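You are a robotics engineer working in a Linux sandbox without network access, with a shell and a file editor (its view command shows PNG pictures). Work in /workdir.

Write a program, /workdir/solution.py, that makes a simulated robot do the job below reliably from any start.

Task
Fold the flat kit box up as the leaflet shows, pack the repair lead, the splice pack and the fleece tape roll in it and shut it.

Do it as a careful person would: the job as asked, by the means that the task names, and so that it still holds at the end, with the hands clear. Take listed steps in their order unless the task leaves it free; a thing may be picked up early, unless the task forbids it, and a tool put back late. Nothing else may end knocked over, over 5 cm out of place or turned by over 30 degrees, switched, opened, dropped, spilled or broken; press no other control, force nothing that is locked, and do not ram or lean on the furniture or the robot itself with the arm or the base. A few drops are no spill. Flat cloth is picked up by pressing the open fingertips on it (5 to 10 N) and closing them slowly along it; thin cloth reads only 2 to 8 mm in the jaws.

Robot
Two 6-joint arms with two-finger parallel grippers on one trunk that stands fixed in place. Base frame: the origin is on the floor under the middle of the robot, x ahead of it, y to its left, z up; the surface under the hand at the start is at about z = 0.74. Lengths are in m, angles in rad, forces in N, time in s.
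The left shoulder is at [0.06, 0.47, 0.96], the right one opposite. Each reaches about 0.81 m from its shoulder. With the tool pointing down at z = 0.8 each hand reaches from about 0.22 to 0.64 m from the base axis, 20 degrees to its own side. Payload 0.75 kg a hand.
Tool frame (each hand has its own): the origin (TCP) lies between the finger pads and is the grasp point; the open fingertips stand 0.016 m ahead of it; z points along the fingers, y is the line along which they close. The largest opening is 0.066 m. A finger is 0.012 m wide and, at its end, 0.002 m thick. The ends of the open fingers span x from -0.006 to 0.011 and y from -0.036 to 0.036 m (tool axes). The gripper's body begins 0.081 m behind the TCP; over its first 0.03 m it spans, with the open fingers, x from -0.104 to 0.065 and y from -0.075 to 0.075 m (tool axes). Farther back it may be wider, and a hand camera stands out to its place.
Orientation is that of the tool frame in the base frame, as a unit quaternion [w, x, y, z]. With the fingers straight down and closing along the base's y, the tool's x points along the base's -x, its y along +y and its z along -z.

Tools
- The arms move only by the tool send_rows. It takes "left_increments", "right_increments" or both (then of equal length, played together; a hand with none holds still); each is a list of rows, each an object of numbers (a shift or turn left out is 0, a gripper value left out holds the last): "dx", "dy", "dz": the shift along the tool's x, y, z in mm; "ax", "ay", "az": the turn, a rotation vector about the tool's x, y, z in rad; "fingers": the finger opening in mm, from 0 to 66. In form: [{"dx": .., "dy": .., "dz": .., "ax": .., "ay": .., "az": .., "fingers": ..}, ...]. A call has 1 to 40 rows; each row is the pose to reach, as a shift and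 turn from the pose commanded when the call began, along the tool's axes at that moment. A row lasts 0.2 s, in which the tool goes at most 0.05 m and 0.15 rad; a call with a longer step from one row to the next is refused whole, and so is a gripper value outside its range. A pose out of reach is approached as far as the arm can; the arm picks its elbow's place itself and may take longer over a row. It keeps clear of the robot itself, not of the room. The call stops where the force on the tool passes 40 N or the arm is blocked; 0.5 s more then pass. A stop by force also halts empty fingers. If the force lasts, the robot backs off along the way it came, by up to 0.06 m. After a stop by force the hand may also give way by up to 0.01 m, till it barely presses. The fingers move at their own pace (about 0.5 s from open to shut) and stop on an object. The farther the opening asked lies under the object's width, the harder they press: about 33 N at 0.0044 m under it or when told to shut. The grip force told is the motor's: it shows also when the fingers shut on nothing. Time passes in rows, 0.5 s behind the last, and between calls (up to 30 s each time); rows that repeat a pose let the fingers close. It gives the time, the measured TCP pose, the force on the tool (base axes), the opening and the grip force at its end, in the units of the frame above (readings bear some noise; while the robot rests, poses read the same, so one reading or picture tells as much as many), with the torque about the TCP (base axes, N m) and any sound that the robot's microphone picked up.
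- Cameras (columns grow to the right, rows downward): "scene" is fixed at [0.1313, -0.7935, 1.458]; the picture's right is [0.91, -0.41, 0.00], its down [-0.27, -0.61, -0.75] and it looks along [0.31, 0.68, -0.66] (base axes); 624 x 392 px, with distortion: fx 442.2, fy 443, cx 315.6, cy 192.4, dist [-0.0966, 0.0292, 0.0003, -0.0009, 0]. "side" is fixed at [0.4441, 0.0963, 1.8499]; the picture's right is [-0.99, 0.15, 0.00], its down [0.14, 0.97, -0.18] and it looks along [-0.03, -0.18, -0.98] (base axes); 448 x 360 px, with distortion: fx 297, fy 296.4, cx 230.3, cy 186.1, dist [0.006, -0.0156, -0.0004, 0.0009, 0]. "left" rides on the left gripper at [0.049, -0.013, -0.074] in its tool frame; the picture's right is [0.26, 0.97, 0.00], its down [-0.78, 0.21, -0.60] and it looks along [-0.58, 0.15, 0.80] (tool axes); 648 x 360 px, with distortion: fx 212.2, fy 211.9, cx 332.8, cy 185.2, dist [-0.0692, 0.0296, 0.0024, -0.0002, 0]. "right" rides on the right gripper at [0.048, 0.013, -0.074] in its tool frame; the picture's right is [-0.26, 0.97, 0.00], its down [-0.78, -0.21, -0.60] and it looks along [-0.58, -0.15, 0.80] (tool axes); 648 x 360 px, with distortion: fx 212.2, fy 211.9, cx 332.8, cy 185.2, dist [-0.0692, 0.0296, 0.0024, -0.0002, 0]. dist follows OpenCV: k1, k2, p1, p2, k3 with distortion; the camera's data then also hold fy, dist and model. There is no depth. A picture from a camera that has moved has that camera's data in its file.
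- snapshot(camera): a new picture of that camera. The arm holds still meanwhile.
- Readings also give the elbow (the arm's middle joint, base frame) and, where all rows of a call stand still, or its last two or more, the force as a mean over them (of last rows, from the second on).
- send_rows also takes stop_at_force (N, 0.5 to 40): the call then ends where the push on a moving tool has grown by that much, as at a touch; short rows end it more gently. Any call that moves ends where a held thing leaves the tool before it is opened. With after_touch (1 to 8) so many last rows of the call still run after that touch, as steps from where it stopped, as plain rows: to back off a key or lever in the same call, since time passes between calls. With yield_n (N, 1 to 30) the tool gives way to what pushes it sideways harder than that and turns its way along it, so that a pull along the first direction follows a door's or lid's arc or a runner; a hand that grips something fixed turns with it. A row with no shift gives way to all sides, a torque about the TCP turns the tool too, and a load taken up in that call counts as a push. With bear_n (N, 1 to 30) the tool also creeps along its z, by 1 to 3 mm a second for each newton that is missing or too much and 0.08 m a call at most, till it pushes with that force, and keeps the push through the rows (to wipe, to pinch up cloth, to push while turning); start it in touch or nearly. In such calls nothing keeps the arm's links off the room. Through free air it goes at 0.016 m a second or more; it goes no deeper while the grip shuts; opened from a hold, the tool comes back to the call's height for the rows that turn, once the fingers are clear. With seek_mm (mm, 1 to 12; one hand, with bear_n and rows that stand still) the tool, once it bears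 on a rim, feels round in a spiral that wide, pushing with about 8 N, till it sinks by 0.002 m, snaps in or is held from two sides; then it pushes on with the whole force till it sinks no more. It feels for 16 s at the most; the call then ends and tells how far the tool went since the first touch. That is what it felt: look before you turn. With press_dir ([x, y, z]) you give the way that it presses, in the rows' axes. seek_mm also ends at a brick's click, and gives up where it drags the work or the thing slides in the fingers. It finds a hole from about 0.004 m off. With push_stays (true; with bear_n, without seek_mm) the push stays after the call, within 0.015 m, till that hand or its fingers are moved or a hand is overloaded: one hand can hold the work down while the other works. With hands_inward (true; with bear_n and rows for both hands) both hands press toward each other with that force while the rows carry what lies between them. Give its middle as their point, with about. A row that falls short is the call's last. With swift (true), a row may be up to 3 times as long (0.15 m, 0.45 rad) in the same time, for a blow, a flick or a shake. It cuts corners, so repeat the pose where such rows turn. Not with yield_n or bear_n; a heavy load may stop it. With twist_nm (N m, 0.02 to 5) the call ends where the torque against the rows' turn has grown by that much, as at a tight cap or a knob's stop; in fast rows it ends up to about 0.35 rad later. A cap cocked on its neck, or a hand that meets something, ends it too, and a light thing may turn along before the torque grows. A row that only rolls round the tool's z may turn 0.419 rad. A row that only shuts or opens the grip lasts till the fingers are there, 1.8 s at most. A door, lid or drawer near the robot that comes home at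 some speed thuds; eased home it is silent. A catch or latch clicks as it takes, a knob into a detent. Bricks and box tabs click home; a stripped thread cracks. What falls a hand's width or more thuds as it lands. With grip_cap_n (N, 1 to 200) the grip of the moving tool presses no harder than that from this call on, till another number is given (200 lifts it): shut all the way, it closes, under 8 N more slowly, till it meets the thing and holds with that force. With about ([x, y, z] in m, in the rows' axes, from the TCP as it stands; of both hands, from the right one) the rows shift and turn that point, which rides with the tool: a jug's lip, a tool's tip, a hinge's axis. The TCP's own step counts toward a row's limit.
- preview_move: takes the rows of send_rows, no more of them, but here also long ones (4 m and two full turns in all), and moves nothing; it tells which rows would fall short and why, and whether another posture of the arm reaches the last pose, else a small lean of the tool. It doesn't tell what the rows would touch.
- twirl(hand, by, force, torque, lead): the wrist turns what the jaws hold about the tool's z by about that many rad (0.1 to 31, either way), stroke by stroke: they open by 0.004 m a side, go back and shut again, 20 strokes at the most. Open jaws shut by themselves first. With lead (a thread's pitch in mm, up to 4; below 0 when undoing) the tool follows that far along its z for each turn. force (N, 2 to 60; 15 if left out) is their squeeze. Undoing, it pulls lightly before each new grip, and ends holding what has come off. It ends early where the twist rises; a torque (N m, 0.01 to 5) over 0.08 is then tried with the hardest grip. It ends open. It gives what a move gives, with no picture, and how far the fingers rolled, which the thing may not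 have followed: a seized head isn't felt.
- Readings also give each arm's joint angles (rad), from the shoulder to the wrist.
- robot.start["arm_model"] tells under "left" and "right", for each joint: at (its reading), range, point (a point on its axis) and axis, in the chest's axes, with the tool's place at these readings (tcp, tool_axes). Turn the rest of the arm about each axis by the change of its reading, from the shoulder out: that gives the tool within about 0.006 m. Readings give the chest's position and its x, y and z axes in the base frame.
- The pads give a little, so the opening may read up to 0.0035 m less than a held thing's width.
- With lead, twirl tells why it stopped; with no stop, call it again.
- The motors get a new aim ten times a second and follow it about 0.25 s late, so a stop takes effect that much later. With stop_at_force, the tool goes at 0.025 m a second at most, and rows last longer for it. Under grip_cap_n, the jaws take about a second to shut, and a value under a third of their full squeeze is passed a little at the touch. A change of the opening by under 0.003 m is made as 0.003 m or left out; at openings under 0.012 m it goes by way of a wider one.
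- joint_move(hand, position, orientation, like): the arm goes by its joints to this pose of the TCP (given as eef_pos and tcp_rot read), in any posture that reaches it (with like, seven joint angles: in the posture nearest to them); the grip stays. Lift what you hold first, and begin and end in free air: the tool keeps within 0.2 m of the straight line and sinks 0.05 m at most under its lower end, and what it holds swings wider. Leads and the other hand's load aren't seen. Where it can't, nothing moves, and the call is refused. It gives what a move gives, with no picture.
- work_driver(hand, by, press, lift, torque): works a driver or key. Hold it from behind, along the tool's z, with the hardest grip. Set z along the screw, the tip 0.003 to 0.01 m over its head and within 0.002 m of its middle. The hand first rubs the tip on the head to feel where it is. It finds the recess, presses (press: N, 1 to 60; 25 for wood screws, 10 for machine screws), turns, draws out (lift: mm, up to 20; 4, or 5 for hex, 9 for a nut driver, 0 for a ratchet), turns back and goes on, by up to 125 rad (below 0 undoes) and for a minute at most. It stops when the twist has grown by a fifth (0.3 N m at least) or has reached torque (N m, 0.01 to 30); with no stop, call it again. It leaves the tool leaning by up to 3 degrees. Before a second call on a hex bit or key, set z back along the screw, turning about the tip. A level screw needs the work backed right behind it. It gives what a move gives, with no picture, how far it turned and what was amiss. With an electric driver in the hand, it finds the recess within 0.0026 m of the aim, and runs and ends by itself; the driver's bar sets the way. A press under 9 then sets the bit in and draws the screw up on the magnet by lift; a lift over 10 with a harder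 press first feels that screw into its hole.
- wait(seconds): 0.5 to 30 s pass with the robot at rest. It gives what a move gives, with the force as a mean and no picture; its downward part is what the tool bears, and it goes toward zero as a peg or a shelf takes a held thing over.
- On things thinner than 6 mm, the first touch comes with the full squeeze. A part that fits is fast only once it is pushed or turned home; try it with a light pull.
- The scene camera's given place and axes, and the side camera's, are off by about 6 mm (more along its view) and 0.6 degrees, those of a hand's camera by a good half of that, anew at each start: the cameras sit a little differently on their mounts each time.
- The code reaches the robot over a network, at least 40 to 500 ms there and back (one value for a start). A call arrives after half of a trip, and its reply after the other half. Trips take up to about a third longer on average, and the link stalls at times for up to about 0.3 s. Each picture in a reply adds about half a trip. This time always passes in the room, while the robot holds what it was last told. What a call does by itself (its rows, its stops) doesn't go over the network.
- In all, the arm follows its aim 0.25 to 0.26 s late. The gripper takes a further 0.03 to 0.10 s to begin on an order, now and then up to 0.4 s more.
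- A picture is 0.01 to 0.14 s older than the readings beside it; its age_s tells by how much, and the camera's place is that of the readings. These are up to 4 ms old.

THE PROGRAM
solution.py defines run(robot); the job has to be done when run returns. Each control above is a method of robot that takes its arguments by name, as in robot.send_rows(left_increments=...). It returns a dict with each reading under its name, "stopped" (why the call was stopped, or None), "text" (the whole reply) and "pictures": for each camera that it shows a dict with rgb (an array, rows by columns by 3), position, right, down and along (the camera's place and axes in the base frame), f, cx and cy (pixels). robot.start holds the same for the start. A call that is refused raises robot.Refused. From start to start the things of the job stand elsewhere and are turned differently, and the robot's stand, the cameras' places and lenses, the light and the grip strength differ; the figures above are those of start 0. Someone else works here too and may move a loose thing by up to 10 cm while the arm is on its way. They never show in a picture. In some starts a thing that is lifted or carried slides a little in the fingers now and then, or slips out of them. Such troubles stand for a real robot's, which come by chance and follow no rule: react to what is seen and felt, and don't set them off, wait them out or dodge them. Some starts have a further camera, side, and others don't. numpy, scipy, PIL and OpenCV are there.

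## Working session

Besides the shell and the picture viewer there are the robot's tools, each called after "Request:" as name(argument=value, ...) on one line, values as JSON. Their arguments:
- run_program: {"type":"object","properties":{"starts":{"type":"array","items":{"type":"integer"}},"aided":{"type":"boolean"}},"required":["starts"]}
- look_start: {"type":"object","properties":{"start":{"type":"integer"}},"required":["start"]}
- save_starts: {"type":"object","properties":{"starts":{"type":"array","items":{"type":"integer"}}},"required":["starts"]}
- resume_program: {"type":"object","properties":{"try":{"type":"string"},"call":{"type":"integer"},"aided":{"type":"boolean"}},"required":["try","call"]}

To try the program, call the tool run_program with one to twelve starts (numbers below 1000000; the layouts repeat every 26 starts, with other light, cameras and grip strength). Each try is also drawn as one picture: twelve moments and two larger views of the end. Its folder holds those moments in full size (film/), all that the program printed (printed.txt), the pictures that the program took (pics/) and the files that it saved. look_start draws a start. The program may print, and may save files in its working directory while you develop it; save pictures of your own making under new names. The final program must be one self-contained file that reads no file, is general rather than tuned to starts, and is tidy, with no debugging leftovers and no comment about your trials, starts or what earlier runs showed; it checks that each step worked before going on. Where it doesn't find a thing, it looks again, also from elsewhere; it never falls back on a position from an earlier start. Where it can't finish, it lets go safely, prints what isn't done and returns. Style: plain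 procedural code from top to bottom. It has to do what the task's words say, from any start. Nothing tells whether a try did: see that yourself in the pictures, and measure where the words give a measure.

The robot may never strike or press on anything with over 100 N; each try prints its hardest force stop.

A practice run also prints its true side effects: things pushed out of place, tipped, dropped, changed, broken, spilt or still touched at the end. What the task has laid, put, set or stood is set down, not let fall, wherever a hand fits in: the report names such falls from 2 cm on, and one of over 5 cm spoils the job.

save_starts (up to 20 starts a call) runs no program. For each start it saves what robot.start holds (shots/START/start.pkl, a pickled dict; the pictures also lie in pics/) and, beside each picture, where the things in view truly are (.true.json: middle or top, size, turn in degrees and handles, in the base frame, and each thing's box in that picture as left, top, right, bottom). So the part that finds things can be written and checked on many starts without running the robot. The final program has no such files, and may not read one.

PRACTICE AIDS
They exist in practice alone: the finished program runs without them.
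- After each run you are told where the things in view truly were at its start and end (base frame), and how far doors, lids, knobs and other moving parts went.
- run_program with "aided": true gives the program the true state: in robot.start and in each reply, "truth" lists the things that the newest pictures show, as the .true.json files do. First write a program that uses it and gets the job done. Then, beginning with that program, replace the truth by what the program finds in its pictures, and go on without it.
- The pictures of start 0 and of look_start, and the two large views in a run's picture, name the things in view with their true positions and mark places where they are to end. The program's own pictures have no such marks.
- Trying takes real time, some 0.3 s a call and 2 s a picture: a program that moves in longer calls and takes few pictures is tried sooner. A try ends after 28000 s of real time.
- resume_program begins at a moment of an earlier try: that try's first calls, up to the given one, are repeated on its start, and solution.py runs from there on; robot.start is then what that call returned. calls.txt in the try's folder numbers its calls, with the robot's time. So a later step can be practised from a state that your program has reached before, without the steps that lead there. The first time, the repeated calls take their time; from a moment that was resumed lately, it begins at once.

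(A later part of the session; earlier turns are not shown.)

```bash
cd /workdir && cat src/job.py src/fold.py
```

```text
def find_box():
    """Finds the blank, and calibrates the arms and their cameras on its outline."""
    pics = [prepare(pic, name, W['now']) for name, pic in W['now']['pictures'].items()]
    W['box'] = find_blank(pics)
    if W['box'] is not None:
        calibrate(pics, (30, 25, 20, 12, 8, 5, 4, 3, 3))
    W['aim'] = {h: (*tip(h), 66) for h in HANDS}
    for x, y, z, yaw, roll, pitch in ((0.36, 0.2, 0.92, 1.5, 0, 0), (0.46, 0.16, 0.88, 2.2, 0.2, 0.3), (0.36, 0.16, 0.86, 0.6, -0.3, 0.1),
                                      (0.40, 0.2, 0.90, 1.5, 0.5, 0.3), (0.40, 0.16, 0.85, 1.5, -0.5, 0)):
        follow({h: [(vec(x, -SIGN[h] * y, z), rz(SIGN[h] * yaw) @ ry(-pitch) @ rx(SIGN[h] * roll) @ np.diag([-1.0, 1, -1]), 66)]
                for h in HANDS}, 0.04, 0.13)
        for h in HANDS:
            learn_lag(h)
        pics += [snap(h) for h in HANDS]
    if W['box'] is None:
        W['box'] = find_blank(pics)
        if W['box'] is None:
            return False
        calibrate(pics, (30, 25))
    misses = calibrate(pics, (20, 12, 8, 5, 4, 3, 3, 3))
    note_cal(misses)
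    W['aim'] = {h: (*tip(h), 66) for h in HANDS}
    W['front'], W['back'] = take_sides()
    return len(misses) > 8 and np.median([miss for _, _, miss in misses]) < 1


def make_room():
    search(list(THINGS))
    clear_way(False)
    survey()
    return keep_station(FOLDING, 0.43) and clear_way(True)


def fold_sides():
    survey()
    return crease_up(W['front'], 'near side', 144, 78) and crease_up(W['front'], 'far side', 151, 78)


def fold_ears():
    for h, end in ((W['front'], ' front ear'), (W['back'], ' back ear')):
        for attempt in range(4):
            open_ears = [side + end for side in ('near', 'far') if W['fold'][side + end] < 68]
            if not open_ears:
                break
            if attempt == 3:
                return False
            keep_station(FOLDING)
            travel({h: lookout(h, 0, 260)})
            hold_down(other(h), 0, -end_of(h) * 40)
            for name in open_ears:
                fold_ear(h, name, 140 if h == W['front'] else 152)
            if h == W['back']:
                right_side(h, 1)
                right_side(h, -1)
            travel({h: lookout(h, 0, 200)}, 70)
            survey({'near side': (60, 96), 'far side': (60, 96), **dict.fromkeys(open_ears, (-30, 104))})
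    return True


def fold_front():
    h = W['front']
    for attempt in range(4):
        keep_station(FOLDING)
        if W['fold']['front'] > 25:
            break
        raise_front(h)
        survey({'front': (0, 70)})
    travel({h: lookout(h, 0, 260)}, 130)
    if W['fold']['front'] <= 25 or not grip_wall(other(h)):
        return False
    stand_front(h)
    roll_front(h)
    locked = lock_front(h)
    for hand in HANDS:
        move(hand, W['aim'][hand][0], None, 30, push={hand: np.zeros(3)})
    rise(HANDS)
    W['fold'].update({'front': 90, 'top': 82, 'inner': 98, 'near side': 90, 'far side': 90, 'near front ear': 90, 'far front ear': 90})
    survey()
    return locked


def lift_lid():
    h, holder = W['back'], W['front']
    for attempt in range(3):
        keep_station(FOLDING)
        raised = raise_lid(h)
        follow({h: [(at(0, 460, 200), None, None)]})
        step_aside(h)
        if raised:
            W['fold']['back'] = 36
            carry_box(holder, station(PACKING))
        let_go(holder, 36)
        shift_box(PACKING)
        if W['fold']['back'] > 25:
            return True
    return False


def fold_lid_flaps():
    h, holder = W['back'], W['front']
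    for attempt in range(3):
        folded = grip_front(holder) and all(turn_in(h, name) for name in LID_FLAPS)
        follow({h: [(at(0, 420, 280), None, None)]}, 0.04)
        let_go(holder, 36)
        shift_box(PACKING)
        if folded:
            return True
    return False


def pack_things():
    tape_end = 1 if local(approach(W['things'].get('fleece tape roll', (0.4, -0.4)))[1])[1] > 0 else -1
    W['ends'] = {'fleece tape roll': tape_end, 'splice pack': -tape_end}
    vain_searches = 0
    for attempt in range(20):
        name = next((name for name in THINGS if not packed(name)), None)
        if not name:
            return True
        for h in HANDS:
            if name not in W['things'] or h != approach(W['things'][name])[0]:
                step_aside(h)
        if not inspect(name) or crowded(name):
            in_front = name in W['things'] and local(approach(W['things'][name])[1])[1] < 0
            shift_box(BACKED_OFF if in_front else LIFTING)
            set_aside(name)
            shift_box(PACKING)
            vain_searches += name not in W['things']
            if vain_searches == 3:
                return False
            continue
        h = None if packed(name) else pick(name)
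        if h:
            step_aside(other(h))
            look([other(h)])
            put(h, name, slot(name, h), 3)
            check_box(h, name)
    return False


def shut_box():
    h, holder = W['back'], W['front']
    for attempt in range(5):
        if lid_slope() < 150:
            shift_box(PACKING)
            if W['fold']['back'] < 20 and not lift_lid():
                return False
            if not grip_front(holder):
                let_go(holder, 36)
                continue
            if not shut_lid(h):
                let_go(holder, 36)
                shift_box(PACKING)
                fold_lid_flaps()
                continue
        tuck(holder)
        if lid_is_shut():
            return True
    return False


STEPS = (('find the box', find_box), ('make room for the blank', make_room), ('fold the sides up', fold_sides),
         ('fold the ears in', fold_ears), ('roll the front wall and lock it', fold_front),
         ('fold the back wall up', lift_lid), ('fold the wings and the flap in', fold_lid_flaps),
         ('pack the three things', pack_things), ('shut the lid', shut_box))


def stand_clear():
    """Opens the fingers and takes both hands away from the work."""
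    for h in HANDS:
        let_go(h, min(opening(h) + 25, 66))
        step_aside(h)


def run(robot):
    begin(robot)
    done = 0
    try:
        while done < len(STEPS) and STEPS[done][1]():
            done += 1
    except robot.Refused as refusal:
        print('A move was refused:', refusal)
    if done:
        stand_clear()
    if done < len(STEPS):
        print('Not done: ' + '; '.join(what for what, _ in STEPS[done:]))
    else:
        print('The box is folded, packed and shut.')


def felt(h):
    return np.array(W['now'][h + '_wrist_force']), np.array(W['now'][h + '_moment']), W['now'][h + '_grasp_force']


def opening(h):
    return W['now'][h + '_grip_width'] * 1e3


def pause(seconds):
    W['now'] = W['robot'].wait(seconds=seconds)
    note_wait()


def end_of(h):
    """-1 for the hand at the box's front, +1 for the hand at its lid."""
    return -1 if h == W['front'] else 1


def other(h):
    return HANDS[h == HANDS[0]]


def rise(hands, height=90):
    routes = {h: [above(W['aim'][h], max(0, height - local(W['aim'][h][0])[2]))] for h in hands}
    follow(routes, 0.04, push={h: np.zeros(3) for h in hands})
    for h in hands:
        learn_lag(h)


def travel(goals, height=110):
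    """Lifts the hands, carries them across and lowers them to their goals."""
    routes = {}
    for h, goal in goals.items():
        routes[h] = [above(pose, max(0, height - local(pose[0])[2])) for pose in (W['aim'][h], goal)] + [goal]
    return follow(routes, 0.045, 0.14, push={h: np.zeros(3) for h in goals})


def lookout(h, b=0, apart=150):
    """A pose from which the hand's camera sees the box around b, and that leaves the other hand room there."""
    s = end_of(h)
    p, R = at(0, b + s * apart, 150), tool(0, -s * 15, s * 90)
    return p - unit(p - SHOULDER[h]) * [1.2, 1.2, 0] * max(0, stretch(h, p - R @ TIP, R) - 0.57), R, 66


def refit(pics, ranges):
    fit_box(pics, (), (20, 12, 7), ranges)
    for name, (low, high) in ranges.items():
        find_fold(pics, name, low, high)
    return fit_box(pics, ranges, (6, 4, 3))


def look(hands, ranges={}):
    """Refits the box to new pictures; ranges gives the creases that have moved and the angles between which they lie."""
    pics, before = [snap(h) for h in hands], (W['box'], dict(W['fold']))
    quality = refit(pics, ranges)
    if quality < 0.45:
        near = W['box'], W['fold']
        W['box'], W['fold'] = before
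        seek_box(pics + [snap('scene')])
        again = refit(pics, ranges)
        note_fit(again, ranges)
        if again < quality + 0.05:
            W['box'], W['fold'] = near
        quality = max(quality, again)
    note_fit(quality, ranges)
    return quality


def survey(ranges={}):
    travel({h: lookout(h) for h in HANDS})
    return look(HANDS, ranges)


# The box's stations, in m from the robot's middle toward the hand at its front.
FOLDING, LIFTING, PACKING, BACKED_OFF = 0.05, 0.135, 0.0, -0.08


def station(offset, x=0.40):
    """The box's pose square in front of the robot, so far toward the hand at its front."""
    return vec(x, -offset * SIGN[W['front']], np.round(W['box'][2] / np.pi) * np.pi)


def slide_box(goal, force, front_rows, lid_rows, half_width):
    """Slides the blank under both hands' fingertips."""
    start, spots = W['box'].copy(), {}
    for h in HANDS:
        rows = np.linspace(*(front_rows if h == W['front'] else lid_rows), 8)
        grid = np.array([(x, y, 3) for x in np.linspace(-half_width, half_width, 8) for y in rows]) / 1e3
        off = [np.linalg.norm((placed(box, grid)[:, :2] - [0.38, -0.2 * SIGN[h]]) * [2, 1], axis=1) for box in (start, goal)]
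        spots[h] = grid[np.max(off, 0).argmin()]
    poses = {h: [(placed(box, spots[h]), rz(box[2] - start[2]) @ tool(0, 0, 90 * end_of(h)), 20)
                 for box in np.linspace(start, goal, 8)] for h in HANDS}
    travel({h: above(poses[h][0], 30) for h in HANDS})
    land({h: poses[h][0] for h in HANDS}, (16, 8))
    follow({h: poses[h][:1] for h in HANDS}, push={h: -UP * force for h in HANDS})
    offsets = {h: miss_by(h) for h in HANDS}
    poses = {h: [above(pose, min(0, offsets[h][2] * 1e3)) for pose in poses[h]] for h in HANDS}
    follow({h: poses[h][1:] for h in HANDS}, step=0.015)
    follow({h: [(poses[h][-1][0] + (offsets[h] - miss_by(h)) * [1, 1, 0], None, None)] for h in HANDS}, step=0.005)
    rise(HANDS)
    W['box'] = goal


def stands_at(goal):
    return np.abs((W['box'] - goal) / [0.012, 0.018, 0.06]).max() < 1


def keep_station(offset, x=0.40):
    """Slides the blank to where the hands can work on it."""
    goal, flat = station(offset, x), max(W['fold'].values()) < 10
    for force in (11, 13, 15, 17, 13, 15):
        if not stands_at(goal):
            slide_box(goal, force, *(((-170, -20), (190, 330), 70) if flat else ((-20, 0), (240, 260), 10)))
            survey()
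    return stands_at(goal)


def jaws(crease, tilt, width, inset):
    """The pose with one fingertip on the card behind a crease, and the other toward its flap, raised by tilt degrees."""
    out = way(*crease['out'], 0)
    R = rv(np.cross(out, UP) * np.radians(tilt)) @ tool(0, 0, -90)
    return by_finger(at(*crease['place'], 3) - out * inset / 1e3, R, -out, width)


def feel_bench(h, crease, width, inset):
    """With the inner finger bearing on the card, tilts the hand till the outer one touches the bench."""
    axis, moments = np.cross(way(*crease['out'], 0), UP), []
    for tilt in np.r_[-0.5, -1, np.arange(-1.5, -5.1, -0.33)]:
        move(h, *jaws(crease, tilt, width, inset))
        moments.append(felt(h)[1] @ axis)
        if len(moments) > 2 and moments[-1] > np.median(moments[1:-1]) + 0.25:
            break
    note('bench %.1f' % tilt, h)
    return tilt


def prise(h, name, force):
    """Clamps a flat flap between its edge and a fingertip that bears on the card behind its crease, and rocks it up."""
    crease, start = CREASES[name], np.radians(max(W['fold'][name], 0))
    length = crease['length']
    inset = 60 - length * np.cos(start)
    travel({h: above(jaws(crease, 1, 66, inset), 60), other(h): lookout(other(h), crease['place'][1], 300)}, 90)
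    land({h: jaws(crease, 1, 66, inset)})
    bear(h, -UP * force)
    first, slack = feel_bench(h, crease, 66, inset), 0
    for tilts in ([first] * 7, np.r_[np.linspace(first, 2, 4), 4, 6, 8], np.linspace(10, 22, 6), np.linspace(25, 42, 7)):
        widths = inset * np.cos(np.radians(tilts)) + np.sqrt(length ** 2 - (inset * np.sin(np.radians(tilts))) ** 2) + slack
        done = follow({h: [(*jaws(crease, tilt, width, inset)[:2], width - 18) for tilt, width in zip(tilts, widths)]},
                      push={h: -UP * force}, grip_cap_n=15)
        slack += opening(h) - widths[-1] - 1
        note('prise %.0f %.1f P%.0f' % (tilts[-1], slack, force), h)
        force -= max(0, np.linalg.norm(felt(h)[0]) - 34) + 6 * (tilts[-1] > 20)
        if not done or slack < -inset - 9:
            break
    if done:
        follow({h: [jaws(crease, tilts[-1] * 0.8, width, inset) for width in np.linspace(opening(h), 66, 4)]}, push={h: -UP * 7})
    let_go(h, 66)


def let_go(h, width):
    follow({h: [(W['aim'][h][0], None, width)] * 2}, push={h: np.zeros(3)})
    rise([h], 80)


def lever(h, name):
    """Pins a flat flap to the bench, and swings the rest of the box up about its crease by the near side wall."""
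    crease, holder = CREASES[name], other(h)
    out = way(*crease['out'], 0)
    pivot, axis = at(*crease['place'], 1.5), np.cross(UP, out)
    pin = at(*crease['place'], 5) + out * 0.013, tool(*crease['lean']), 0
    travel({h: lookout(h, 45, 260)})
    if grip_wall(holder):
        travel({h: above(pin, 60)}, 80)
        land({h: pin}, (16, 8))
        bear(h, -UP * 16)
        p, R, _ = W['aim'][holder]
        arc = [(pivot + rv(axis * t) @ (p - pivot) + UP * 0.004 * t, rv(axis * t) @ R, 0) for t in np.radians(np.linspace(0, 45, 10))]
        follow({holder: arc}, step=0.015)
        note('lever %s' % peek(h), holder)
        pause(6)
        follow({holder: arc[:-4:-1]}, step=0.015)
        follow({h: [(pin[0] + out * 0.03 - pin[1][:, 2] * 0.06, None, None)]}, push={h: np.zeros(3)})
        learn_lag(h)
        follow({holder: arc[-4::-1]}, step=0.015)
    let_go(holder, 30)


def press_home(h, normal, within=0.001):
    """Raises the push along a normal until the fingertips have got where they were sent."""
    for attempt in range(3):
        short = -miss_by(h) @ normal
        if short < within:
            return
        q = read_joints(h)
        give = (jacobian(h, q)[:3] @ strain(h, q, normal)) @ normal
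        bear(h, W['push'][h] + normal * min(0.9 * short / give, 4))


def sweep(h, name, top):
    """Takes a raised flap's edge with the inside of one finger, and carries it over to the angle top."""
    crease, start = CREASES[name], W['fold'][name]
    out, length, (a, b) = way(*crease['out'], 0), crease['length'], crease['place']
    R = tool(*crease['lean'])

    def pose(angle, r, lower=0):
        c, s = np.cos(np.radians(angle)), np.sin(np.radians(angle))
        return by_finger(at(a, b, max(1.5 + r * s - 1.5 * c - lower, 0.5) + 5 * abs(R[2, 0])) + out * (r * c + 1.5 * s) / 1e3, R, out, 66)

    def normal(angle):
        return UP * np.cos(np.radians(angle)) - out * np.sin(np.radians(angle))
    first = pose(start, length, 15)
    clear = (first[0] + out * (0.008 + start / 1e4), R, 66)
    travel({h: above(clear, 45)}, 80)
    land({h: clear}, (20, 9))
    if start < 55:
        follow({h: [first]}, step=0.004, push={h: -out * 8})
        follow({h: [pose(t, length, 12) for t in np.arange(start, 55, 6)]}, step=0.008, push={h: UP * 2 - out * 8})
        note('lift %s' % peek(other(h)), h)
    for low, high in ((55, 80), (80, 110), (110, 140), (140, 180)):
        angles = np.linspace(low, min(high, top), 5)[1:]
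        if low < top and start < high:
            follow({h: [pose(t, length - 12) for t in angles]}, step=0.008, push={h: normal(angles.mean()) * 4})
    press_home(h, normal(top))
    note('top %s' % peek(other(h)), h)
    pause(10)
    back = [pose(t, length - 12) for t in np.arange(top - 15, top * 0.6 - 25, -15)]
    follow({h: back + [(back[-1][0] + out * 0.012, R, 66)]}, push={h: np.zeros(3)})
    rise([h], 70)


def crease_up(h, name, top, enough):
    """Bends a flap far over, so that it springs back to the angle wanted."""
    crease = CREASES[name]
    for attempt in range(10):
        if W['fold'][name] > enough:
            return True
        keep_station(FOLDING, crease['x'])
        if W['fold'][name] < 13:
            lever(h, name) if name == 'far side' else prise(h, name, (25, 27, 23)[attempt % 3])
            ranges = {name: (0, 40)}
        else:
            travel({h: lookout(h, 5, 230)})
            hold_down(other(h), -12 * crease['out'][0], 5, 20)
            sweep(h, name, top)
            travel({h: lookout(h, 5, 230)}, 70)
            ranges = {name: (0, 104), **{NAMES[k]: (-28, 0) for k in family([name])[1:]}}
            W['fold'].update({ear: -13 for ear in ranges if ear != name})
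        survey(ranges)
    return False


def hold_down(h, a, b, force=18):
    """Presses the card onto the bench with both fingertips, leaning away from the other hand."""
    pose = at(a, b, 5.5), tool(0, -end_of(h) * 35, end_of(h) * 90), 60
    travel({h: above(pose, 60)})
    for push in (force, force - 3, force - 6):
        if land({h: pose}, (16, 8)) and bear(h, -UP * push / 2) and bear(h, -UP * push):
            break


def fold_ear(h, name, top):
    """Sweeps an ear inward with the tip of the outer finger, low down so that the side wall stays as it is."""
    e, s = end_of(h), PANELS[PANELS[name][0]][2][0]
    R = tool(0, -e * 35, e * 90)

    def pose(angle, z=13):
        t = np.radians(angle)
        return by_finger(at(s * (103 - 46 * np.sin(t) + 2 * np.cos(t)), e * (102 + 46 * np.cos(t) + 2 * np.sin(t)), z), R, way(s, 0, 0), 66)
    start = np.clip(W['fold'][name] - 26, -60, -30)
    travel({h: pose(start, 70)}, 80)
    land({h: pose(start)}, (45, 20, 10))
    follow({h: [pose(k) for k in np.linspace(start, top, 20)]}, step=0.01)
    pause(10)
    follow({h: [pose(k) for k in np.arange(top - 20, 40, -20)] + [pose(40), pose(40, 70)]}, step=0.02)
    note('ear %s' % peek(h), h)


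def right_side(h, s):
    """Nudges a side wall upright again."""
    e = end_of(h)

    def pose(a, z):
        return by_finger(at(s * a, e * 40, z), tool(0, -e * 30, e * 90), way(s, 0, 0), 66)
    travel({h: pose(126, 70)}, 80)
    land({h: pose(126, 30)}, (15,))
    follow({h: [pose(101, 30), pose(101, 30)]}, step=0.008, push={h: way(-s * 8, 0, 0)})
    note('side %s' % peek(h), h)
    follow({h: [pose(124, 30), pose(124, 70)]}, push={h: np.zeros(3)})


def grip_wall(h):
    """Takes the raised near side wall between the fingers."""
    pose = at(-103, 45, 24), tool(0, -end_of(h) * 30, end_of(h) * 90), 36
    travel({h: above(pose, 50)})
    land({h: pose}, (20, 8))
    follow({h: [(pose[0], None, 0)] * 4}, grip_cap_n=200)
    note('wall', h)
    return 1 < opening(h) < 5


def roll_point(front, bend, r):
    """Where (b, z) the inner wall's outer face lies r mm from its crease, with the front wall and the roll at these angles."""
    t = np.radians([front, front + min(bend, 90), front + bend])
    return vec(-101.5, 1.5) + vec(-np.cos(t) @ [48, 6.7, r] - 1.5 * np.sin(t[2]), np.sin(t) @ [48, 6.7, r] - 1.5 * np.cos(t[2]))


def pusher(point, lean, width, a=0):
    """The pose that puts the tip of the finger toward the lid at (b, z), the hand leaning to the front."""
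    return by_finger(at(a, *point), tool(0, lean, 180), way(0, 1, 0), width)


def lifter(point, a=0):
    """The pose that puts the tip of the lower finger at (b, z), so that its inner face is a ramp."""
    return by_finger(at(a, *point), tool(0, 45, 180), way(0, -1, 0), 66)


def raise_front(h):
    """Slips a finger under the inner wall's end while the other hand tilts the box, and bends the front wall up."""
    holder = other(h)
    travel({h: above(lifter((-224, 9), -10), 55), holder: lookout(holder, 0, 200)}, 90)
    land({h: lifter((-224, 9), -10)}, (20, 10))
    if grip_wall(holder):
        held = W['aim'][holder]
        follow({holder: [above(held, 46)]}, step=0.008)
        note('tilt %s' % peek(h), h)
        move(h, *lifter((-184, 9), -10), step=0.005)
        note('under %s' % peek(h), h)
        follow({h: [lifter((-184, 24), -10)], holder: [held]}, step=0.004, push={holder: -UP * 8})
        note('down %s' % peek(holder), h)
        follow({h: [lifter(roll_point(front, 0, 27)) for front in range(20, 86, 8)]}, step=0.008)
        note('raise %s' % peek(holder), h)
        pause(4)
        follow({h: [lifter(roll_point(front, 0, 27)) for front in (70, 55, 40, 25)] + [lifter((-225, 40))]})
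    let_go(holder, 30)


def stand_front(h):
    """Pushes the half-raised front wall upright against the ears."""
    start = int(W['fold']['front']) - 12
    travel({h: pusher((-225, roll_point(start, 0, 45.5)[1] - 14), 42, 0)}, 130)
    correct(h)
    follow({h: [pusher(roll_point(front, 0, 45.5) + [6, -14], 42, 0) for front in np.linspace(start, 65, 5)]}, step=0.008)
    note('stand %s' % peek(other(h)), h)
    follow({h: [pusher(roll_point(front, 0, r), 42, 0) for front, r in ((76, 30), (84, 24), (91, 24))]}, step=0.008, push={h: way(0, 3, 0)})
    note('stand %s' % peek(other(h)), h)


def roll_front(h):
    """Rolls the inner wall over the ears and down into the box, with the other finger outside the front wall."""
    for bend, r, force in [(15, 24, 7), (30, 24, 8), (45, 24, 8), (60, 28, 8), (75, 32, 8), (90, 35, 8),
                           (105, 36, 8), (120, 36, 8), (135, 35, 8), (150, 34, 6)]:
        point, t = roll_point(91, bend, r), np.radians(min(bend, 100))
        lean = np.clip(np.degrees(np.arctan2(point[1] - 41, point[0] + 103)), -8, 42)
        width = (point[0] + 103) * np.cos(np.radians(lean)) + (point[1] - (41 if lean > -8 else 50)) * np.sin(np.radians(lean))
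        width += max(0, 75 - bend) / 4
        p, R, _ = pusher(point, lean, width)
        follow({h: [(p, R, max(0, width - max(0, bend - 80) / 25))]}, step=0.004,
               push={h: way(0, max(force * np.cos(t), 6), -force * np.sin(t))}, grip_cap_n=200)
        note('roll %d %.0f %s' % (bend, width, peek(other(h))), h)


def lock_front(h):
    """Pinches the inner wall against the front wall and rocks it, so that its tabs ride over the floor and into their slots."""
    def pose(z, width, lean=0):
        return by_finger(at(0, -97, z), tool(0, lean, 180), way(0, -1, 0), width)
    W['clicks'] = 0
    follow({h: [pose(20, 33, -4), pose(9, 36)]}, step=0.004, push={h: way(0, 3, 0)})
    for width in (28, 22, 16, 10, 0):
        follow({h: [(*pose(9, max(width, 10))[:2], width)] * 3}, step=0.004)
        note('close %d %s' % (width, peek(other(h))), h)
    for lean in (3, 6, 9, 12, 0, -4, -8) * 6:
        if W['clicks'] < 2 and (lean <= 3 or opening(h) > 9.3):
            follow({h: [(*pose(9, max(opening(h) - 3, 8), lean)[:2], 0)] * 3}, step=0.004)
            note('lean %d %s' % (lean, peek(other(h))), h)
    follow({h: [(*pose(9, 8)[:2], 0)]}, step=0.004)
    return W['clicks'] >= 2


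# For each side wall: the way it lies and a place on its crease (mm), the lean of the hand that sweeps it, and how far from the
# robot the box stands meanwhile.
CREASES = {'near side': dict(out=(-1, 0), length=48.4, place=(-101.5, -50), lean=(7, 28, -90), x=0.43),
           'far side': dict(out=(1, 0), length=48.4, place=(101.5, -50), lean=(-7, 28, -90), x=0.40)}
```

```bash
cd /workdir && cat src/mot.py src/dev.py mk.py; cat tw.sh sm.sh
```

```text
TIP = vec(0.0035, 0, 0.016)
LAG = np.array([[4, 28, 10, 4, 6, 4], [-4, -12, -10, -4, -4, -4]]) / 1e3
UP = vec(0, 0, 1)
STIFFNESS = vec(200, 260, 280, 100, 100, 20)


def aim(z, x):
    """Tool axes with this z, and x as near this one as can be."""
    z = unit(z)
    y = unit(np.cross(z, x))
    return np.c_[np.cross(y, z), y, z]


def send(paths, **options):
    """Plays the hands' poses; a stop because card gave way between the fingers only interrupts them and the other hand's push."""
    count = max(len(path) for path in paths.values())
    paths = {h: path + path[-1:] * (count - len(path)) for h, path in paths.items()}
    while any(paths.values()):
        args = {}
        for h, path in paths.items():
            p0, R0 = W['cmd'][h]
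            rows = [np.r_[R0.T @ (p - p0) * 1e3, rotvec(R0.T @ R), np.clip(fingers, 0, 66)] for p, R, fingers in path[:40]]
            args[h + '_increments'] = [dict(zip(('dx', 'dy', 'dz', 'ax', 'ay', 'az', 'fingers'), map(float, row))) for row in rows]
        r = W['now'] = W['robot'].send_rows(**args, **options)
        W['cmd'].update({h: path[:40][-1][:2] for h, path in paths.items()})
        note_move(r, options)
        W['clicks'] += r['text'].count('click')
        if not r['stopped'] and 'out of reach' not in r['text']:
            paths = {h: path[40:] for h, path in paths.items()}
            continue
        meant, halted = dict(W['cmd']), HANDS if r['stopped'] else paths
        W['cmd'].update({h: read(h) for h in halted})
        gave = re.search(r'row (\d+).*left the tool', r['stopped'] or '')
        if not gave or W['load']:
            W['push'].update({h: np.zeros(3) for h in halted})
            W['aim'].update({h: (*tip(h), W['aim'][h][2]) for h in paths})
            return False
        for h in HANDS:
            if h not in paths and W['push'][h].any():
                send({h: between((*read(h), W['aim'][h][2]), (*meant[h], W['aim'][h][2]), 0.03, 0.1)})
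        for h, path in paths.items():
            rest = path[min(int(gave[1]), len(path) - 1):]
            paths[h] = [blend((*read(h), rest[0][2]), rest[0], t) for t in (0.35, 0.7)] + rest
    return True


def tip(h):
    """Where the fingertips truly are, and their axes."""
    p, R = fk(h, bent(read_joints(h), W['cal'][h]))
    return p + R @ TIP, R


def motor_joints(h, p, R):
    """The joint readings at which the fingertips truly have this pose."""
    q = ik(h, p - R @ TIP, R)
    return 2 * q - bent(q - W['cal'][h][:6], W['cal'][h]) - W['cal'][h][:6]


def blend(a, b, t):
    return a[0] + (b[0] - a[0]) * t, rv(rotvec(b[1] @ a[1].T) * t) @ a[1], a[2] + (b[2] - a[2]) * t


def between(a, b, step, turn):
    n = int(max(np.linalg.norm(b[0] - a[0]) / step, np.linalg.norm(rotvec(b[1] @ a[1].T)) / turn)) + 1
    return [blend(a, b, t) for t in np.arange(1, n + 1) / n]


def wrist_way(h, a, b, step, turn):
    """The poses from one to another; a wide turn goes the way round that the wrist's range allows."""
    if np.linalg.norm(rotvec(b[1] @ a[1].T)) < 2:
        return between(a, b, step, turn)
    middle = (a[0] + b[0]) / 2, fk(h, (motor_joints(h, *a[:2]) + motor_joints(h, *b[:2])) / 2)[1], b[2]
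    return between(a, middle, step, turn) + between(middle, b, step, turn)


def strain(h, q, force):
    """How far each joint's aim must lead for the fingertips to exert this force."""
    return jacobian(h, q).T @ np.r_[force, np.cross(fk(h, q)[1] @ TIP, force)] / STIFFNESS if force.any() else 0


def follow(routes, step=0.025, turn=0.1, push=None, **options):
    """Moves the fingertips through poses (place, axes, opening in mm), leading each joint by its friction."""
    paths, before = {}, {h: read_joints(h) for h in routes}
    for h, route in routes.items():
        path, last, sent = [], W['aim'][h], (*W['cmd'][h], W['aim'][h][2])
        q0 = motor_joints(h, *last[:2])
        q0 = q0 + strain(h, q0, W['push'][h])
        W['push'][h] = (push or {}).get(h, W['push'][h])
        for goal in route:
            goal = (goal[0], last[1] if goal[1] is None else goal[1], last[2] if goal[2] is None else goal[2])
            for p, R, fingers in wrist_way(h, last, goal, step, turn):
                q = motor_joints(h, p, R)
                q = q + strain(h, q, W['push'][h])
                way = W['way'][h] = np.clip(W['way'][h] + (q - q0) / 0.002, -1, 1)
                lag = W['lag'][h]
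                pose = (*fk(h, q - (lag[0] * (1 - way) + lag[1] * (1 + way)) / 2), fingers)
                path += between(sent, pose, 0.048, 0.145)
                q0, sent = q, pose
            last = goal
        paths[h], W['aim'][h] = path, last
    done = send(paths, **options)
    W['moved'] = {h: read_joints(h) - before[h] for h in routes}
    return done


def learn_lag(h):
    """In free air, learns how far each joint trails its command; what friction can't explain is a command that was reset."""
    lag, way = W['lag'][h], W['way'][h]
    seen = read_joints(h) - ik(h, *W['cmd'][h])
    sliding = (np.abs(way) > 0.99) & (W['moved'].get(h, 0) * way > 0.002)
    likely = np.clip(seen, np.where(sliding & (way < 0), LAG[0], LAG[1]) - 0.014, np.where(sliding & (way > 0), LAG[1], LAG[0]) + 0.014)
    note_resync(seen - likely, h)
    W['cmd'][h] = fk(h, read_joints(h) - likely)
    for j in range(6):
        side = int(way[j] > 0)
        if sliding[j] or (likely[j] - lag[side, j]) * way[j] < 0:
            lag[side, j] += 0.8 * (likely[j] - lag[side, j])


def miss_by(h):
    return tip(h)[0] - W['aim'][h][0]


def correct(h):
    """Makes the next move take up what the hand has missed in free air."""
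    learn_lag(h)
    short = motor_joints(h, *W['aim'][h][:2]) - read_joints(h)
    W['way'][h] = np.where(np.abs(short) > 0.0015, np.sign(short), W['way'][h])


def move(h, p, R=None, fingers=None, **options):
    return follow({h: [(p, R, fingers)]}, **options)


def above(pose, mm):
    return (pose[0] + UP * mm / 1e3, *pose[1:])


def land(goals, heights=(26, 16, 8)):
    """Lowers the hands onto their goals in steps that each correct the last."""
    for height in heights:
        if not follow({h: [above(goal, height)] for h, goal in goals.items()}) and W['now']['stopped']:
            return False
        for h in goals:
            correct(h)
    return follow({h: [goal] for h, goal in goals.items()}, step=0.005)


def snap(name):
    r = W['robot'].snapshot(camera=name)
    note_snap(name, r)
    return prepare(r['pictures'][name], name, W['now'])


def begin(robot):
    W['robot'], W['now'] = robot, robot.start
    W['cal'] = {n: np.zeros(14 if n in HANDS else 6) for n in dict.fromkeys((*HANDS, *robot.start.get('pictures', ())))}
    W['cmd'] = {h: read(h) for h in HANDS}
    W['aim'] = {h: (*tip(h), W['now'][h + '_grip_width'] * 1e3) for h in HANDS}
    W['push'] = {h: np.zeros(3) for h in HANDS}
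    W['way'] = {h: np.zeros(6) for h in HANDS}
    W['lag'] = {h: LAG.copy() for h in HANDS}
    W['moved'], W['things'], W['clicks'] = {}, {}, 0
    W['fold'], W['load'] = dict.fromkeys(NAMES[1:], 0.0), None


def take_sides():
    """The hand at the box's front and the hand at its lid."""
    lid_way = rz(W['box'][2])[:, 1]
    W['far'] = 1.0 if rz(W['box'][2])[0, 0] > 0 else -1.0
    return ('left', 'right') if lid_way[1] < 0 else ('right', 'left')


def way(a, b, z):
    """A direction given in the box's axes."""
    return rz(W['box'][2]) @ vec(a * W['far'], b, z)


def at(a, b, z):
    """A place in mm from the middle of the box floor: a away from the robot, b toward the lid, z over the bench."""
    return way(a, b, z) / 1e3 + [W['box'][0], W['box'][1], TABLE]


def local(p):
    """The place of a point in the terms of at()."""
    return (p - [W['box'][0], W['box'][1], TABLE]) @ rz(W['box'][2]) * 1e3 * [W['far'], 1, 1]


def tool(lean_a, lean_b, side):
    """Tool axes whose fingers point down, leaning by degrees toward +a and +b, the camera at bearing side (0: +a, 90: +b)."""
    t = np.radians([lean_a, lean_b, side])
    return aim(way(np.tan(t[0]), np.tan(t[1]), -1), way(np.cos(t[2]), np.sin(t[2]), 0))


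def by_finger(p, R, toward, opening):
    """The pose that puts the tip of the finger on the side toward at p."""
    return p - R[:, 1] * np.sign(R[:, 1] @ toward) * opening / 2e3, R, opening


def bear(h, force):
    """Presses with this force where the hand is."""
    return follow({h: [W['aim'][h]]}, push={h: np.array(force, float)})
QUIET=False
SHORT={'inner wall':'in','wall top':'top','front wall':'fw','back wall':'bw','lid':'lid','lid flap':'flap'}
def slim(r):
    return {k: v for k, v in r.items() if k not in ('pictures', 'arm_model')}
def note_move(r, options):
    W['calls']=W.get('calls',0)+1
    LOG.append(('move', dict(W['cmd']), slim(r), options, W['calls']))
    extra = [l for l in r['text'].split('\n') if not l.startswith(('left_', 'right_', 'clock', 'chest', 'left joints', 'right joints','stops so far'))]
    if (extra or r['stopped']) and 'left the tool' not in r['text']: print('  call', W['calls'], ' '.join(extra).replace('(the readings are from after the stop)','').replace('; the commanded pose is now the measured one','').replace('the force on the tool passed its limit','force')[:200])
def note_snap(name, r):
    W['calls']=W.get('calls',0)+1
    if 'truth' in r: W.setdefault('truth',{}).update({t['name'].replace('flat kit box ', ''): dict(t,call=W['calls']) for t in r['truth']})
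    LOG.append(('snap', name, r['pictures'][name], slim(W['now']), r.get('truth'), W['calls'], W.get('tag'), state()))
def state():
    return pickle.loads(pickle.dumps({k:v for k,v in W.items() if k not in ('robot','now','pics')}))
def angles(fresh=0):
    T=W.get('truth',{}); out=[]; W.setdefault('far',1)
    for n,t in T.items():
        if 'now' in t and t['call']>=fresh and abs(t['now'])>0.9:
            w=n.split(); k=SHORT.get(n) or ('N' if (w[0]=='right')==(W['far']<0) else 'F')+''.join(x[0] for x in w[1:])
            out.append('%s=%.0f'%(k,t['now']))
    b=T.get('flat kit box')
    return ' '.join(sorted(out))+(' |%d %d %d %d t%d'%(*(np.array(b['centre'])*1e3).round(),b['yaw'],b['tilt']) if b else '')
def show(tag,*hands,cams=('side',)):
    W['tag']=tag; c=W['calls']+1
    for n in cams*(not QUIET): snap(n if n in W['cal'] else 'scene')
    print(tag,'#%d'%W['calls'],*['%s%s%s w%.0f'%(h[0],local(tip(h)[0]).round(0),(way(1,0,0)@np.array(W['now'][h+'_wrist_force']),way(0,1,0)@np.array(W['now'][h+'_wrist_force']),W['now'][h+'_wrist_force'][2])*np.ones(3)//1,W['now'][h+'_grip_width']*1e3) for h in hands],angles(c))
def save():
    pickle.dump(LOG, open('log.pkl', 'wb'))
_print=print; TRACE=[]
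def print(*a): TRACE.append(' '.join(map(str,a)))
def run(robot):
    try:
        begin(robot); W['calls']=0; LOG.append(('start',robot.start)); main()
    finally:
        save(); open('trace.txt','w').write('\n'.join(TRACE)+'\n')
def steps(first=0,last=99):
    out=[]
    for k,(what,step) in enumerate(STEPS):
        if first<=k<=last:
            print('== %d %s #%d t%.0f'%(k,what,W['calls'],W['now']['clock'])); ok=step()
            W['tag']='after %d'%k; snap('scene'); W['tag']=''; print('==',ok,angles(W['calls']))
            out.append('%d#%d'%(k,W['calls']))
            if not ok: out.append('FAILED '+what); break
    if last>=8: stand_clear(); W['tag']='end'; snap('scene'); print('== end',angles(W['calls']))
    _print(*out,'t%.0f'%W['now']['clock'],'stops',sum('stopped in' in l for l in TRACE))
def note_cal(m): print('cal',len(m),np.median([x[2] for x in m]),W['box']*1e3)
def note_spot(n,s,p):
    t=W.get('truth',{}).get(n)
    print('  spot #%d %s %.2f'%(W['calls'],n[:6],s),(p[:2]*1e3).round(),'%.0f'%np.degrees(p[2]),*(('d',((p[:2]-t['centre'][:2])*1e3).round(),'z%.0f t%d'%(t['centre'][2]*1e3,t['tilt'])) if t else ()))
def peek(h, only=None):
    if QUIET: return ''
    c=W['calls']+1; W['tag']=''; snap(h)
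    s=angles(c).split(' |')[0].split()
    return ' '.join(x for x in s if x.split('=')[0] in W.get('watch',[x.split('=')[0]]))
TN={'inner':'inner wall','top':'wall top','front':'front wall','back':'back wall','lid':'lid','flap':'lid flap'}
def tname(n):
    if n in TN: return TN[n]
    w=n.split(); return ('right ' if (w[0]=='near')==(W['far']<0) else 'left ')+' '.join(w[1:]).replace('wing','lid wing')
def true_fold(n):
    t=W.get('truth',{}).get(tname(n)); return '%.0f%s'%(t['now'],'' if t['call']>W['calls']-3 else '?') if t else '-'
def note_wait(): W['calls']+=1
def note(tag,h): print('  %s #%d w%.1f g%.0f F%.0f'%(tag,W['calls'],opening(h),felt(h)[2],np.linalg.norm(felt(h)[0])))
def note_fit(q,names):
    b=W.get('truth',{}).get('flat kit box')
    print('fit #%d q%.2f'%(W['calls'],q),'%.0f %.0f %.1f'%(*W['box'][:2]*1e3,np.degrees(W['box'][2])),'d%.0f %.0f %.1f'%(*(W['box'][:2]-b['centre'][:2])*1e3,(np.degrees(W['box'][2])-b['yaw']+180)%360-180) if b else '',*['%s %.0f/%s'%(''.join(x[:2] for x in n.split()),W['fold'][n],true_fold(n)) for n in names])
    LOG.append(('state',W['calls'],state()))
def resume(run, call):
    for e in pickle.load(open('/workdir/runs/%s/log.pkl'%run,'rb')):
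        if e[0]=='snap' and e[5]==call: W.update(e[7]); W['now']=e[3]
        if e[0]=='state' and e[1]==call: W.update(e[2])
    assert W['calls']==call
    return W['front'],W['back']
def _cloud():
    pts=[]
    for (x0,x1),(y0,y1),(z0,z1) in [((-28,28),(-76,76),(-105,-72)),((25,61),(-25,25),(-92,-70)),((-115,-40),(-23,23),(-152,-92)),((-35,35),(-35,35),(-230,-105)),((-26,26),(-50,50),(-72,-45)),((-8,12),(-36,36),(-45,16))]:
        g=np.stack(np.meshgrid(*[np.linspace(a,b,int((b-a)/14)+2) for a,b in ((x0,x1),(y0,y1),(z0,z1))]),-1).reshape(-1,3)
        pts.append(g[(g==[x0,y0,z0]).any(1)|(g==[x1,y1,z1]).any(1)])
    return np.vstack(pts)/1e3
CLOUD=_cloud(); _send=send
def send(paths,**o):
    from scipy.spatial import cKDTree
    n=max(map(len,paths.values())); worst=1
    def real(h,p,R): return fk(h,bent(ik(h,p,R),W['cal'][h]))
    for i in list(range(0,n,3))+[n-1]:
        P=[real(h,*(paths[h][min(i,len(paths[h])-1)][:2] if h in paths else W['cmd'][h])) for h in HANDS]
        if np.linalg.norm(P[0][0]-P[1][0])<0.3:
            worst=min(worst,cKDTree(P[0][0]+CLOUD@P[0][1].T).query(P[1][0]+CLOUD@P[1][1].T,distance_upper_bound=0.03)[0].min())
    if worst<0.012: print('  NEAR %.0f call %d'%(worst*1e3,W['calls']+1))
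    far=max(stretch(h,*x[:2]) for h in paths for x in paths[h])
    if far>0.597: print('  STRETCH %.3f call %d'%(far,W['calls']+1))
    Q=np.array([ik(h,*x[:2]) for h in paths for x in paths[h]])
    if Q[:,4].min()<0.2 or np.abs(Q[:,5]).max()>2.95 or Q[:,1].max()>1.21: print('  JOINT q5 %.2f q6 %.2f q2 %.2f call %d'%(Q[:,4].min(),np.abs(Q[:,5]).max(),Q[:,1].max(),W['calls']+1))
    return _send(paths,**o)

def auto(prefix, first, last=8):
    """Resumes whichever logged start of a run has a step boundary at the present clock."""
    import glob
    for d in glob.glob('/workdir/runs/%s_start*'%prefix):
        m=re.search(r'== %d .* #(\d+) t(\d+)'%first,open(d+'/trace.txt').read())
        if m and abs(int(m[2])-W['now']['clock'])<1.5: resume(d.split('/')[-1],int(m[1])); return steps(first,last)
    raise RuntimeError('no such moment %s'%W['now']['clock'])

def quiet():
    global QUIET; QUIET=True
def note_resync(d,h):
    if np.abs(d).max()>0.012: note('resync %s' % (d*1e3).round(), h)

def unproject(pic, uv):
    K = np.array([[pic['f'], 0, pic['cx']], [0, pic['fy'], pic['cy']], [0, 0, 1]])
    xy = cv2.undistortPointsIter(np.reshape(uv, (-1, 1, 2)).astype(float), K, np.array(pic['dist'], float),
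                                 None, None, (3, 30, 1e-9)).reshape(-1, 2)
    return np.c_[xy, np.ones(len(xy))]


"""Builds the clean solution.py from src."""
import re
text=''
for f in ('geo','cal','mot','trk','see','fold','lid','pack','job'):
    text+=open('/workdir/src/%s.py'%f).read().strip('\n')+'\n\n\n'
out=[]
for l in text.split('\n'):
    if re.match(r"\s*(note\w*|show)\(",l) or l.startswith(('import pickle','LOG =','np.set_printoptions')): continue
    out.append(l)
text='\n'.join(out).rstrip('\n')+'\n'
open('/workdir/solution.py','w').write(text)
compile(text,'solution.py','exec')
#!/bin/bash
cut -c1-230 runs/$1/trace.txt | sed 's/Ffe=[0-9]* //; s/Nfe=[0-9]* //; s/[FN]s=[0-9]* //g; s/fw=[0-9]* //; s/in=[0-9]* //; s/top=[0-9]* //; s/[FN]be=[0-9]* //g; s/\.//g; s/  */ /g'
#!/bin/bash
# one-glance summary of runs: sm.sh NNN
for d in runs/$1_*; do echo "### $d"; python3 - $d <<'P'
import sys,re
o=[]
for l in open(sys.argv[1]+'/trace.txt'):
    l=l.strip()
    if re.match(r'== \d',l): o.append('\n[%s %s]'%(l[3],l.split()[-2]))
    elif l.startswith('== F'): o.append('FAIL '+l[8:])
    elif l.startswith('fit'):
        m=re.findall(r'(\w+ -?\d+/\S+)',l); q=float(l.split()[2][1:])
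        if m or q<0.5: o.append(' '.join(x.replace(' ','') if '?' not in x and '/-' not in x else x.replace(' ','').split('/')[0] for x in m)+(' q%.2f%s'%(q,l.split()[1]) if q<0.5 else '')+';')
    elif l.startswith('call'): o.append('!%s:%s'%(l.split()[1],'reach' if 'out of reach' in l else 'click' if 'click' in l else 'thud' if 'thud' in l else ' '.join(l.split()[2:])[-38:]))
    elif l.startswith(('NEAR','JOINT','STRETCH')): o.append(l[0]+l.split()[-1])
    elif l.startswith(('drag','grip','put')): o.append(l.split()[0]+(':'+l.split()[1][0] if l[0]!='d' else ''))
print(' '.join(o).strip()); print(l)
P
done
```

```bash
cd /workdir && ./tw.sh 090_start4 | sed -n '/== 6/,$p' | head -170
```

```text
== 6 fold the wings and the flap in #419 t657
 front #425 w83 g25 F9
fit #429 q078 400 -1 1801 d-4 -1 01 ba 38/36 fawi -2/1?
pinch #432 r[125 269 119][21 -3 -2] w2 l[ -2 -99 9][ 4 5 12] w8 |404 0 741 -180 t0
swing #433 r[ 70 247 160][15 -7 -5] w2 l[ -2 -99 10][ 2 3 11] w9 |404 0 741 -180 t0
fit #438 q078 399 3 1800 d-4 3 00 ba 35/35 fawi 80/1?
 lock #442 w587 g11 F6
crimp #447 r[ 67 263 126][ 0 -2 3] w20 l[ -3 -95 9][-5 -7 8] w8 |403 0 741 -180 t0
fit #452 q082 397 0 1797 d-5 -1 -03 ba 36/35 fawi 87/1?
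 lock #456 w485 g1 F16
crimp #462 r[ 68 263 128][-3 0 3] w19 l[ -3 -97 8][ 8 7 11] w9 |402 1 741 180 t0
fit #467 q081 393 -1 1772 d-4 -1 02 ba 38/36 fawi 89/1?
fit #472 q076 397 2 1977 d-5 -1 -03 ba 37/36 newi -2/0?
pinch #475 r[-126 273 120][ 8 1 -9] w2 l[ -2 -98 8][2 5 9] w8 |402 3 741 -162 t0
swing #476 r[-69 262 141][-14 -6 -1] w2 l[ -2 -99 8][0 3 9] w8 |402 3 741 -162 t0
fit #481 q076 397 2 1982 d-5 -1 02 ba 35/34 newi 84/0?
 lock #485 w611 g11 F2
crimp #489 r[-62 264 130][-2 -2 2] w18 l[ -1 -99 8][-3 -9 10] w8 |402 3 741 -162 t0
fit #494 q075 395 3 1981 d-6 -0 01 ba 36/35 newi 95/0?
fit #499 q081 396 3 1794 d-5 -1 04 ba 35/34 fl -1/-1
pinch #502 r[ 2 317 139][10 -3 -3] w2 l[ -2 -99 8][-1 0 6] w8 |401 4 741 179 t0
swing #503 r[ 2 295 142][-9 11 1] w2 l[ -3 -99 8][1 0 8] w8 |401 4 741 179 t0
fit #508 q082 395 4 1794 d-5 -1 04 ba 35/33 fl 56/60
fit #515 q073 407 -6 1790 d-4 -0 00 ba 39/33? li -9/-2
== True Flw=86 Nlw=94 flap=60 lid=-2 |411 -6 741 179 t0
== 7 pack the three things #516 t913
 spot #519 repair 093 [381 379] 0 d [-4 -2] z750 t0
 spot #521 repair 076 [380 379] 0 d [-5 -2] z750 t0
 grip repair lead #525 w373 g19 F6
fit #528 q086 405 -5 1794 d-6 1 04
 put repair lead #533 w373 g19 F18
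 resync [ 0 12 -29 0 10 0] #535 w525 g0 F6
fit #537 q069 407 -7 1788 d-4 -1 -02
 spot #538 repair 086 [367 -13] 270 d [-3 1] z753 t0
 spot #541 splice 086 [585 439] 181 d [-3 -2] z751 t0
 spot #543 splice 083 [587 441] 181 d [-1 0] z751 t0
 grip splice pack #547 w446 g18 F11
fit #550 q088 405 -3 1795 d-6 3 05
 put splice pack #555 w446 g17 F20
fit #559 q069 407 -7 1790 d-4 -1 -00
 spot #560 repair 079 [368 -12] 270 d [-2 2] z753 t0
 spot #560 splice 078 [450 32] 89 d [-4 -2] z754 t0
 spot #563 fleece 086 [ 459 -414] 0 d [-5 -2] z749 t0
 spot #565 fleece 089 [ 459 -414] 0 d [-5 -2] z749 t0
 grip fleece tape roll #569 w545 g20 F5
fit #572 q083 404 -7 1791 d-7 -1 01
 put fleece tape roll #577 w545 g20 F15
fit #581 q071 407 -7 1791 d-4 -1 01
 spot #582 repair 079 [367 -15] 268 d [-3 -1] z753 t0
 spot #582 fleece 088 [446 -55] 0 d [-2 -1] z752 t0
== True Flw=86 Nlw=94 bw=34 lid=-2 |411 -6 741 179 t0
== 8 shut the lid #583 t1000
fit #586 q079 406 -6 1790 d-5 -0 -00 ba 38/34? li -9/-2
 front #592 w83 g25 F8
60 #595 r[ 3 30 180][-10 9 2] w52 l[ -0 -99 11][-1 -1 7] w8 |411 -6 741 179 t0
stop #596 r[ 3 29 179][-8 6 2] w52 l[ -3 -99 42][1 2 3] w0 |411 -6 741 179 t0
lid 38 #597 r[ 1 15 163][-10 8 3] w52 |411 -6 741 179 t0
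lid 44 #598 r[ 4 9 159][-10 13 11] w52 |411 -6 741 179 t0
lid 50 #599 r[ 8 4 159][-11 21 17] w50 |411 -6 741 179 t0
fit #605 q072 413 -19 1776 d-3 -2 -04 ba 40/34? li 16/17
 front #611 w83 g24 F11
fit #616 q072 399 -2 1804 d-5 -1 -06 ba 40/34? li 14/17
 front #622 w83 g25 F7
fit #626 q073 399 -3 1805 d-4 -2 -05 ba 42/34? fawi 85/82?
 lock #630 w574 g11 F16
crimp #634 r[ 68 209 178][18 -4 -4] w18 l[ -0 -101 11][6 5 9] w8 |403 -1 741 -179 t0
fit #639 q067 398 -0 1803 d-4 -0 03 ba 42/34? fawi 90/82?
fit #644 q061 397 1 1977 d-4 -1 -03 ba 41/34? newi 94/94?
fit #649 q070 397 -2 1802 d-5 -1 02 ba 40/34? fl 37/40
pinch #652 r[ 1 248 209][ 1 -3 -11] w2 l[ -0 -100 10][5 7 9] w8 |402 -1 741 -180 t0
swing #653 r[ 2 231 199][-13 17 3] w2 l[ -0 -100 10][6 6 9] w8 |402 -1 741 -180 t0
fit #658 q081 398 -1 1800 d-3 -2 00 ba 40/34? fl 55/59
fit #665 q078 400 -4 1797 d-4 -1 -03 ba 39/34? li 14/16
fit #668 q078 399 -3 1797 d-5 0 -03 ba 38/34? li 14/16
 front #674 w83 g25 F6
60 #677 r[ 5 25 189][-11 9 1] w49 l[ 0 -98 12][-2 -1 5] w8 |404 -3 741 180 t0
stop #678 r[ 5 23 188][-8 5 2] w49 l[ -2 -101 43][1 2 3] w0 |404 -3 741 180 t0
lid 38 #679 r[ 6 13 171][-9 8 2] w49 |404 -3 741 180 t0
lid 44 #680 r[ 7 5 158][-10 9 3] w49 |404 -3 741 180 t0
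lid 50 #681 r[ 7 -0 145][-10 10 3] w49 |404 -3 741 180 t0
lid 56 #682 r[ 7 -4 130][-9 8 3] w49 |404 -3 741 180 t0
lid 62 #683 r[ 6 -8 115][-10 10 3] w49 |404 -3 741 180 t0
lid 68 #684 r[ 7 -7 101][-10 10 4] w49 |404 -3 741 180 t0
on #686 l[ 0 -91 89][2 3 5] w61 |404 -3 741 180 t0
stop #688 r[ 11 102 42][-10 7 6] w61 |404 -3 741 180 t0
tuck #689 l[ 1 -85 91][-12 -13 2] w44 |404 -3 741 180 t0
tuck #690 l[ 1 -78 91][12 7 -3] w41 |404 -3 741 180 t0
tuck #691 l[ 1 -75 92][11 6 -4] w36 |404 -3 741 180 t0
tuck #692 l[ 1 -72 87][ 0 -5 5] w34 |404 -3 741 180 t0
tuck #693 l[ -0 -72 81][ 3 -3 5] w31 |404 -3 741 180 t0
tuck #694 l[ 1 -73 74][-10 -13 5] w28 |404 -3 741 180 t0
tuck #695 l[ 1 -75 67][-11 -14 5] w27 |404 -3 741 180 t0
off #696 l[ -0 -96 66][-10 -11 2] w60 |404 -3 741 180 t0
home #697 l[ -3 -101 42][-10 -10 7] w59 |404 -3 741 180 t0
free #700 l[ -1 -98 121][-1 -1 -7] w59 |404 -3 741 180 t0
fit #703 q100 399 5 1800 d-4 -2 00 ba 84/88 li 93/94
 spot #703 repair 020 [ 390 -106] 182 d [ 28 -109] z753 t0
 spot #703 fleece 020 [378 -95] 0 d [-64 -55] z752 t0
== True bw=88 flap=86 lid=94 |403 7 741 180 t0
== end bw=88 flap=86 |403 7 741 180 t0
```

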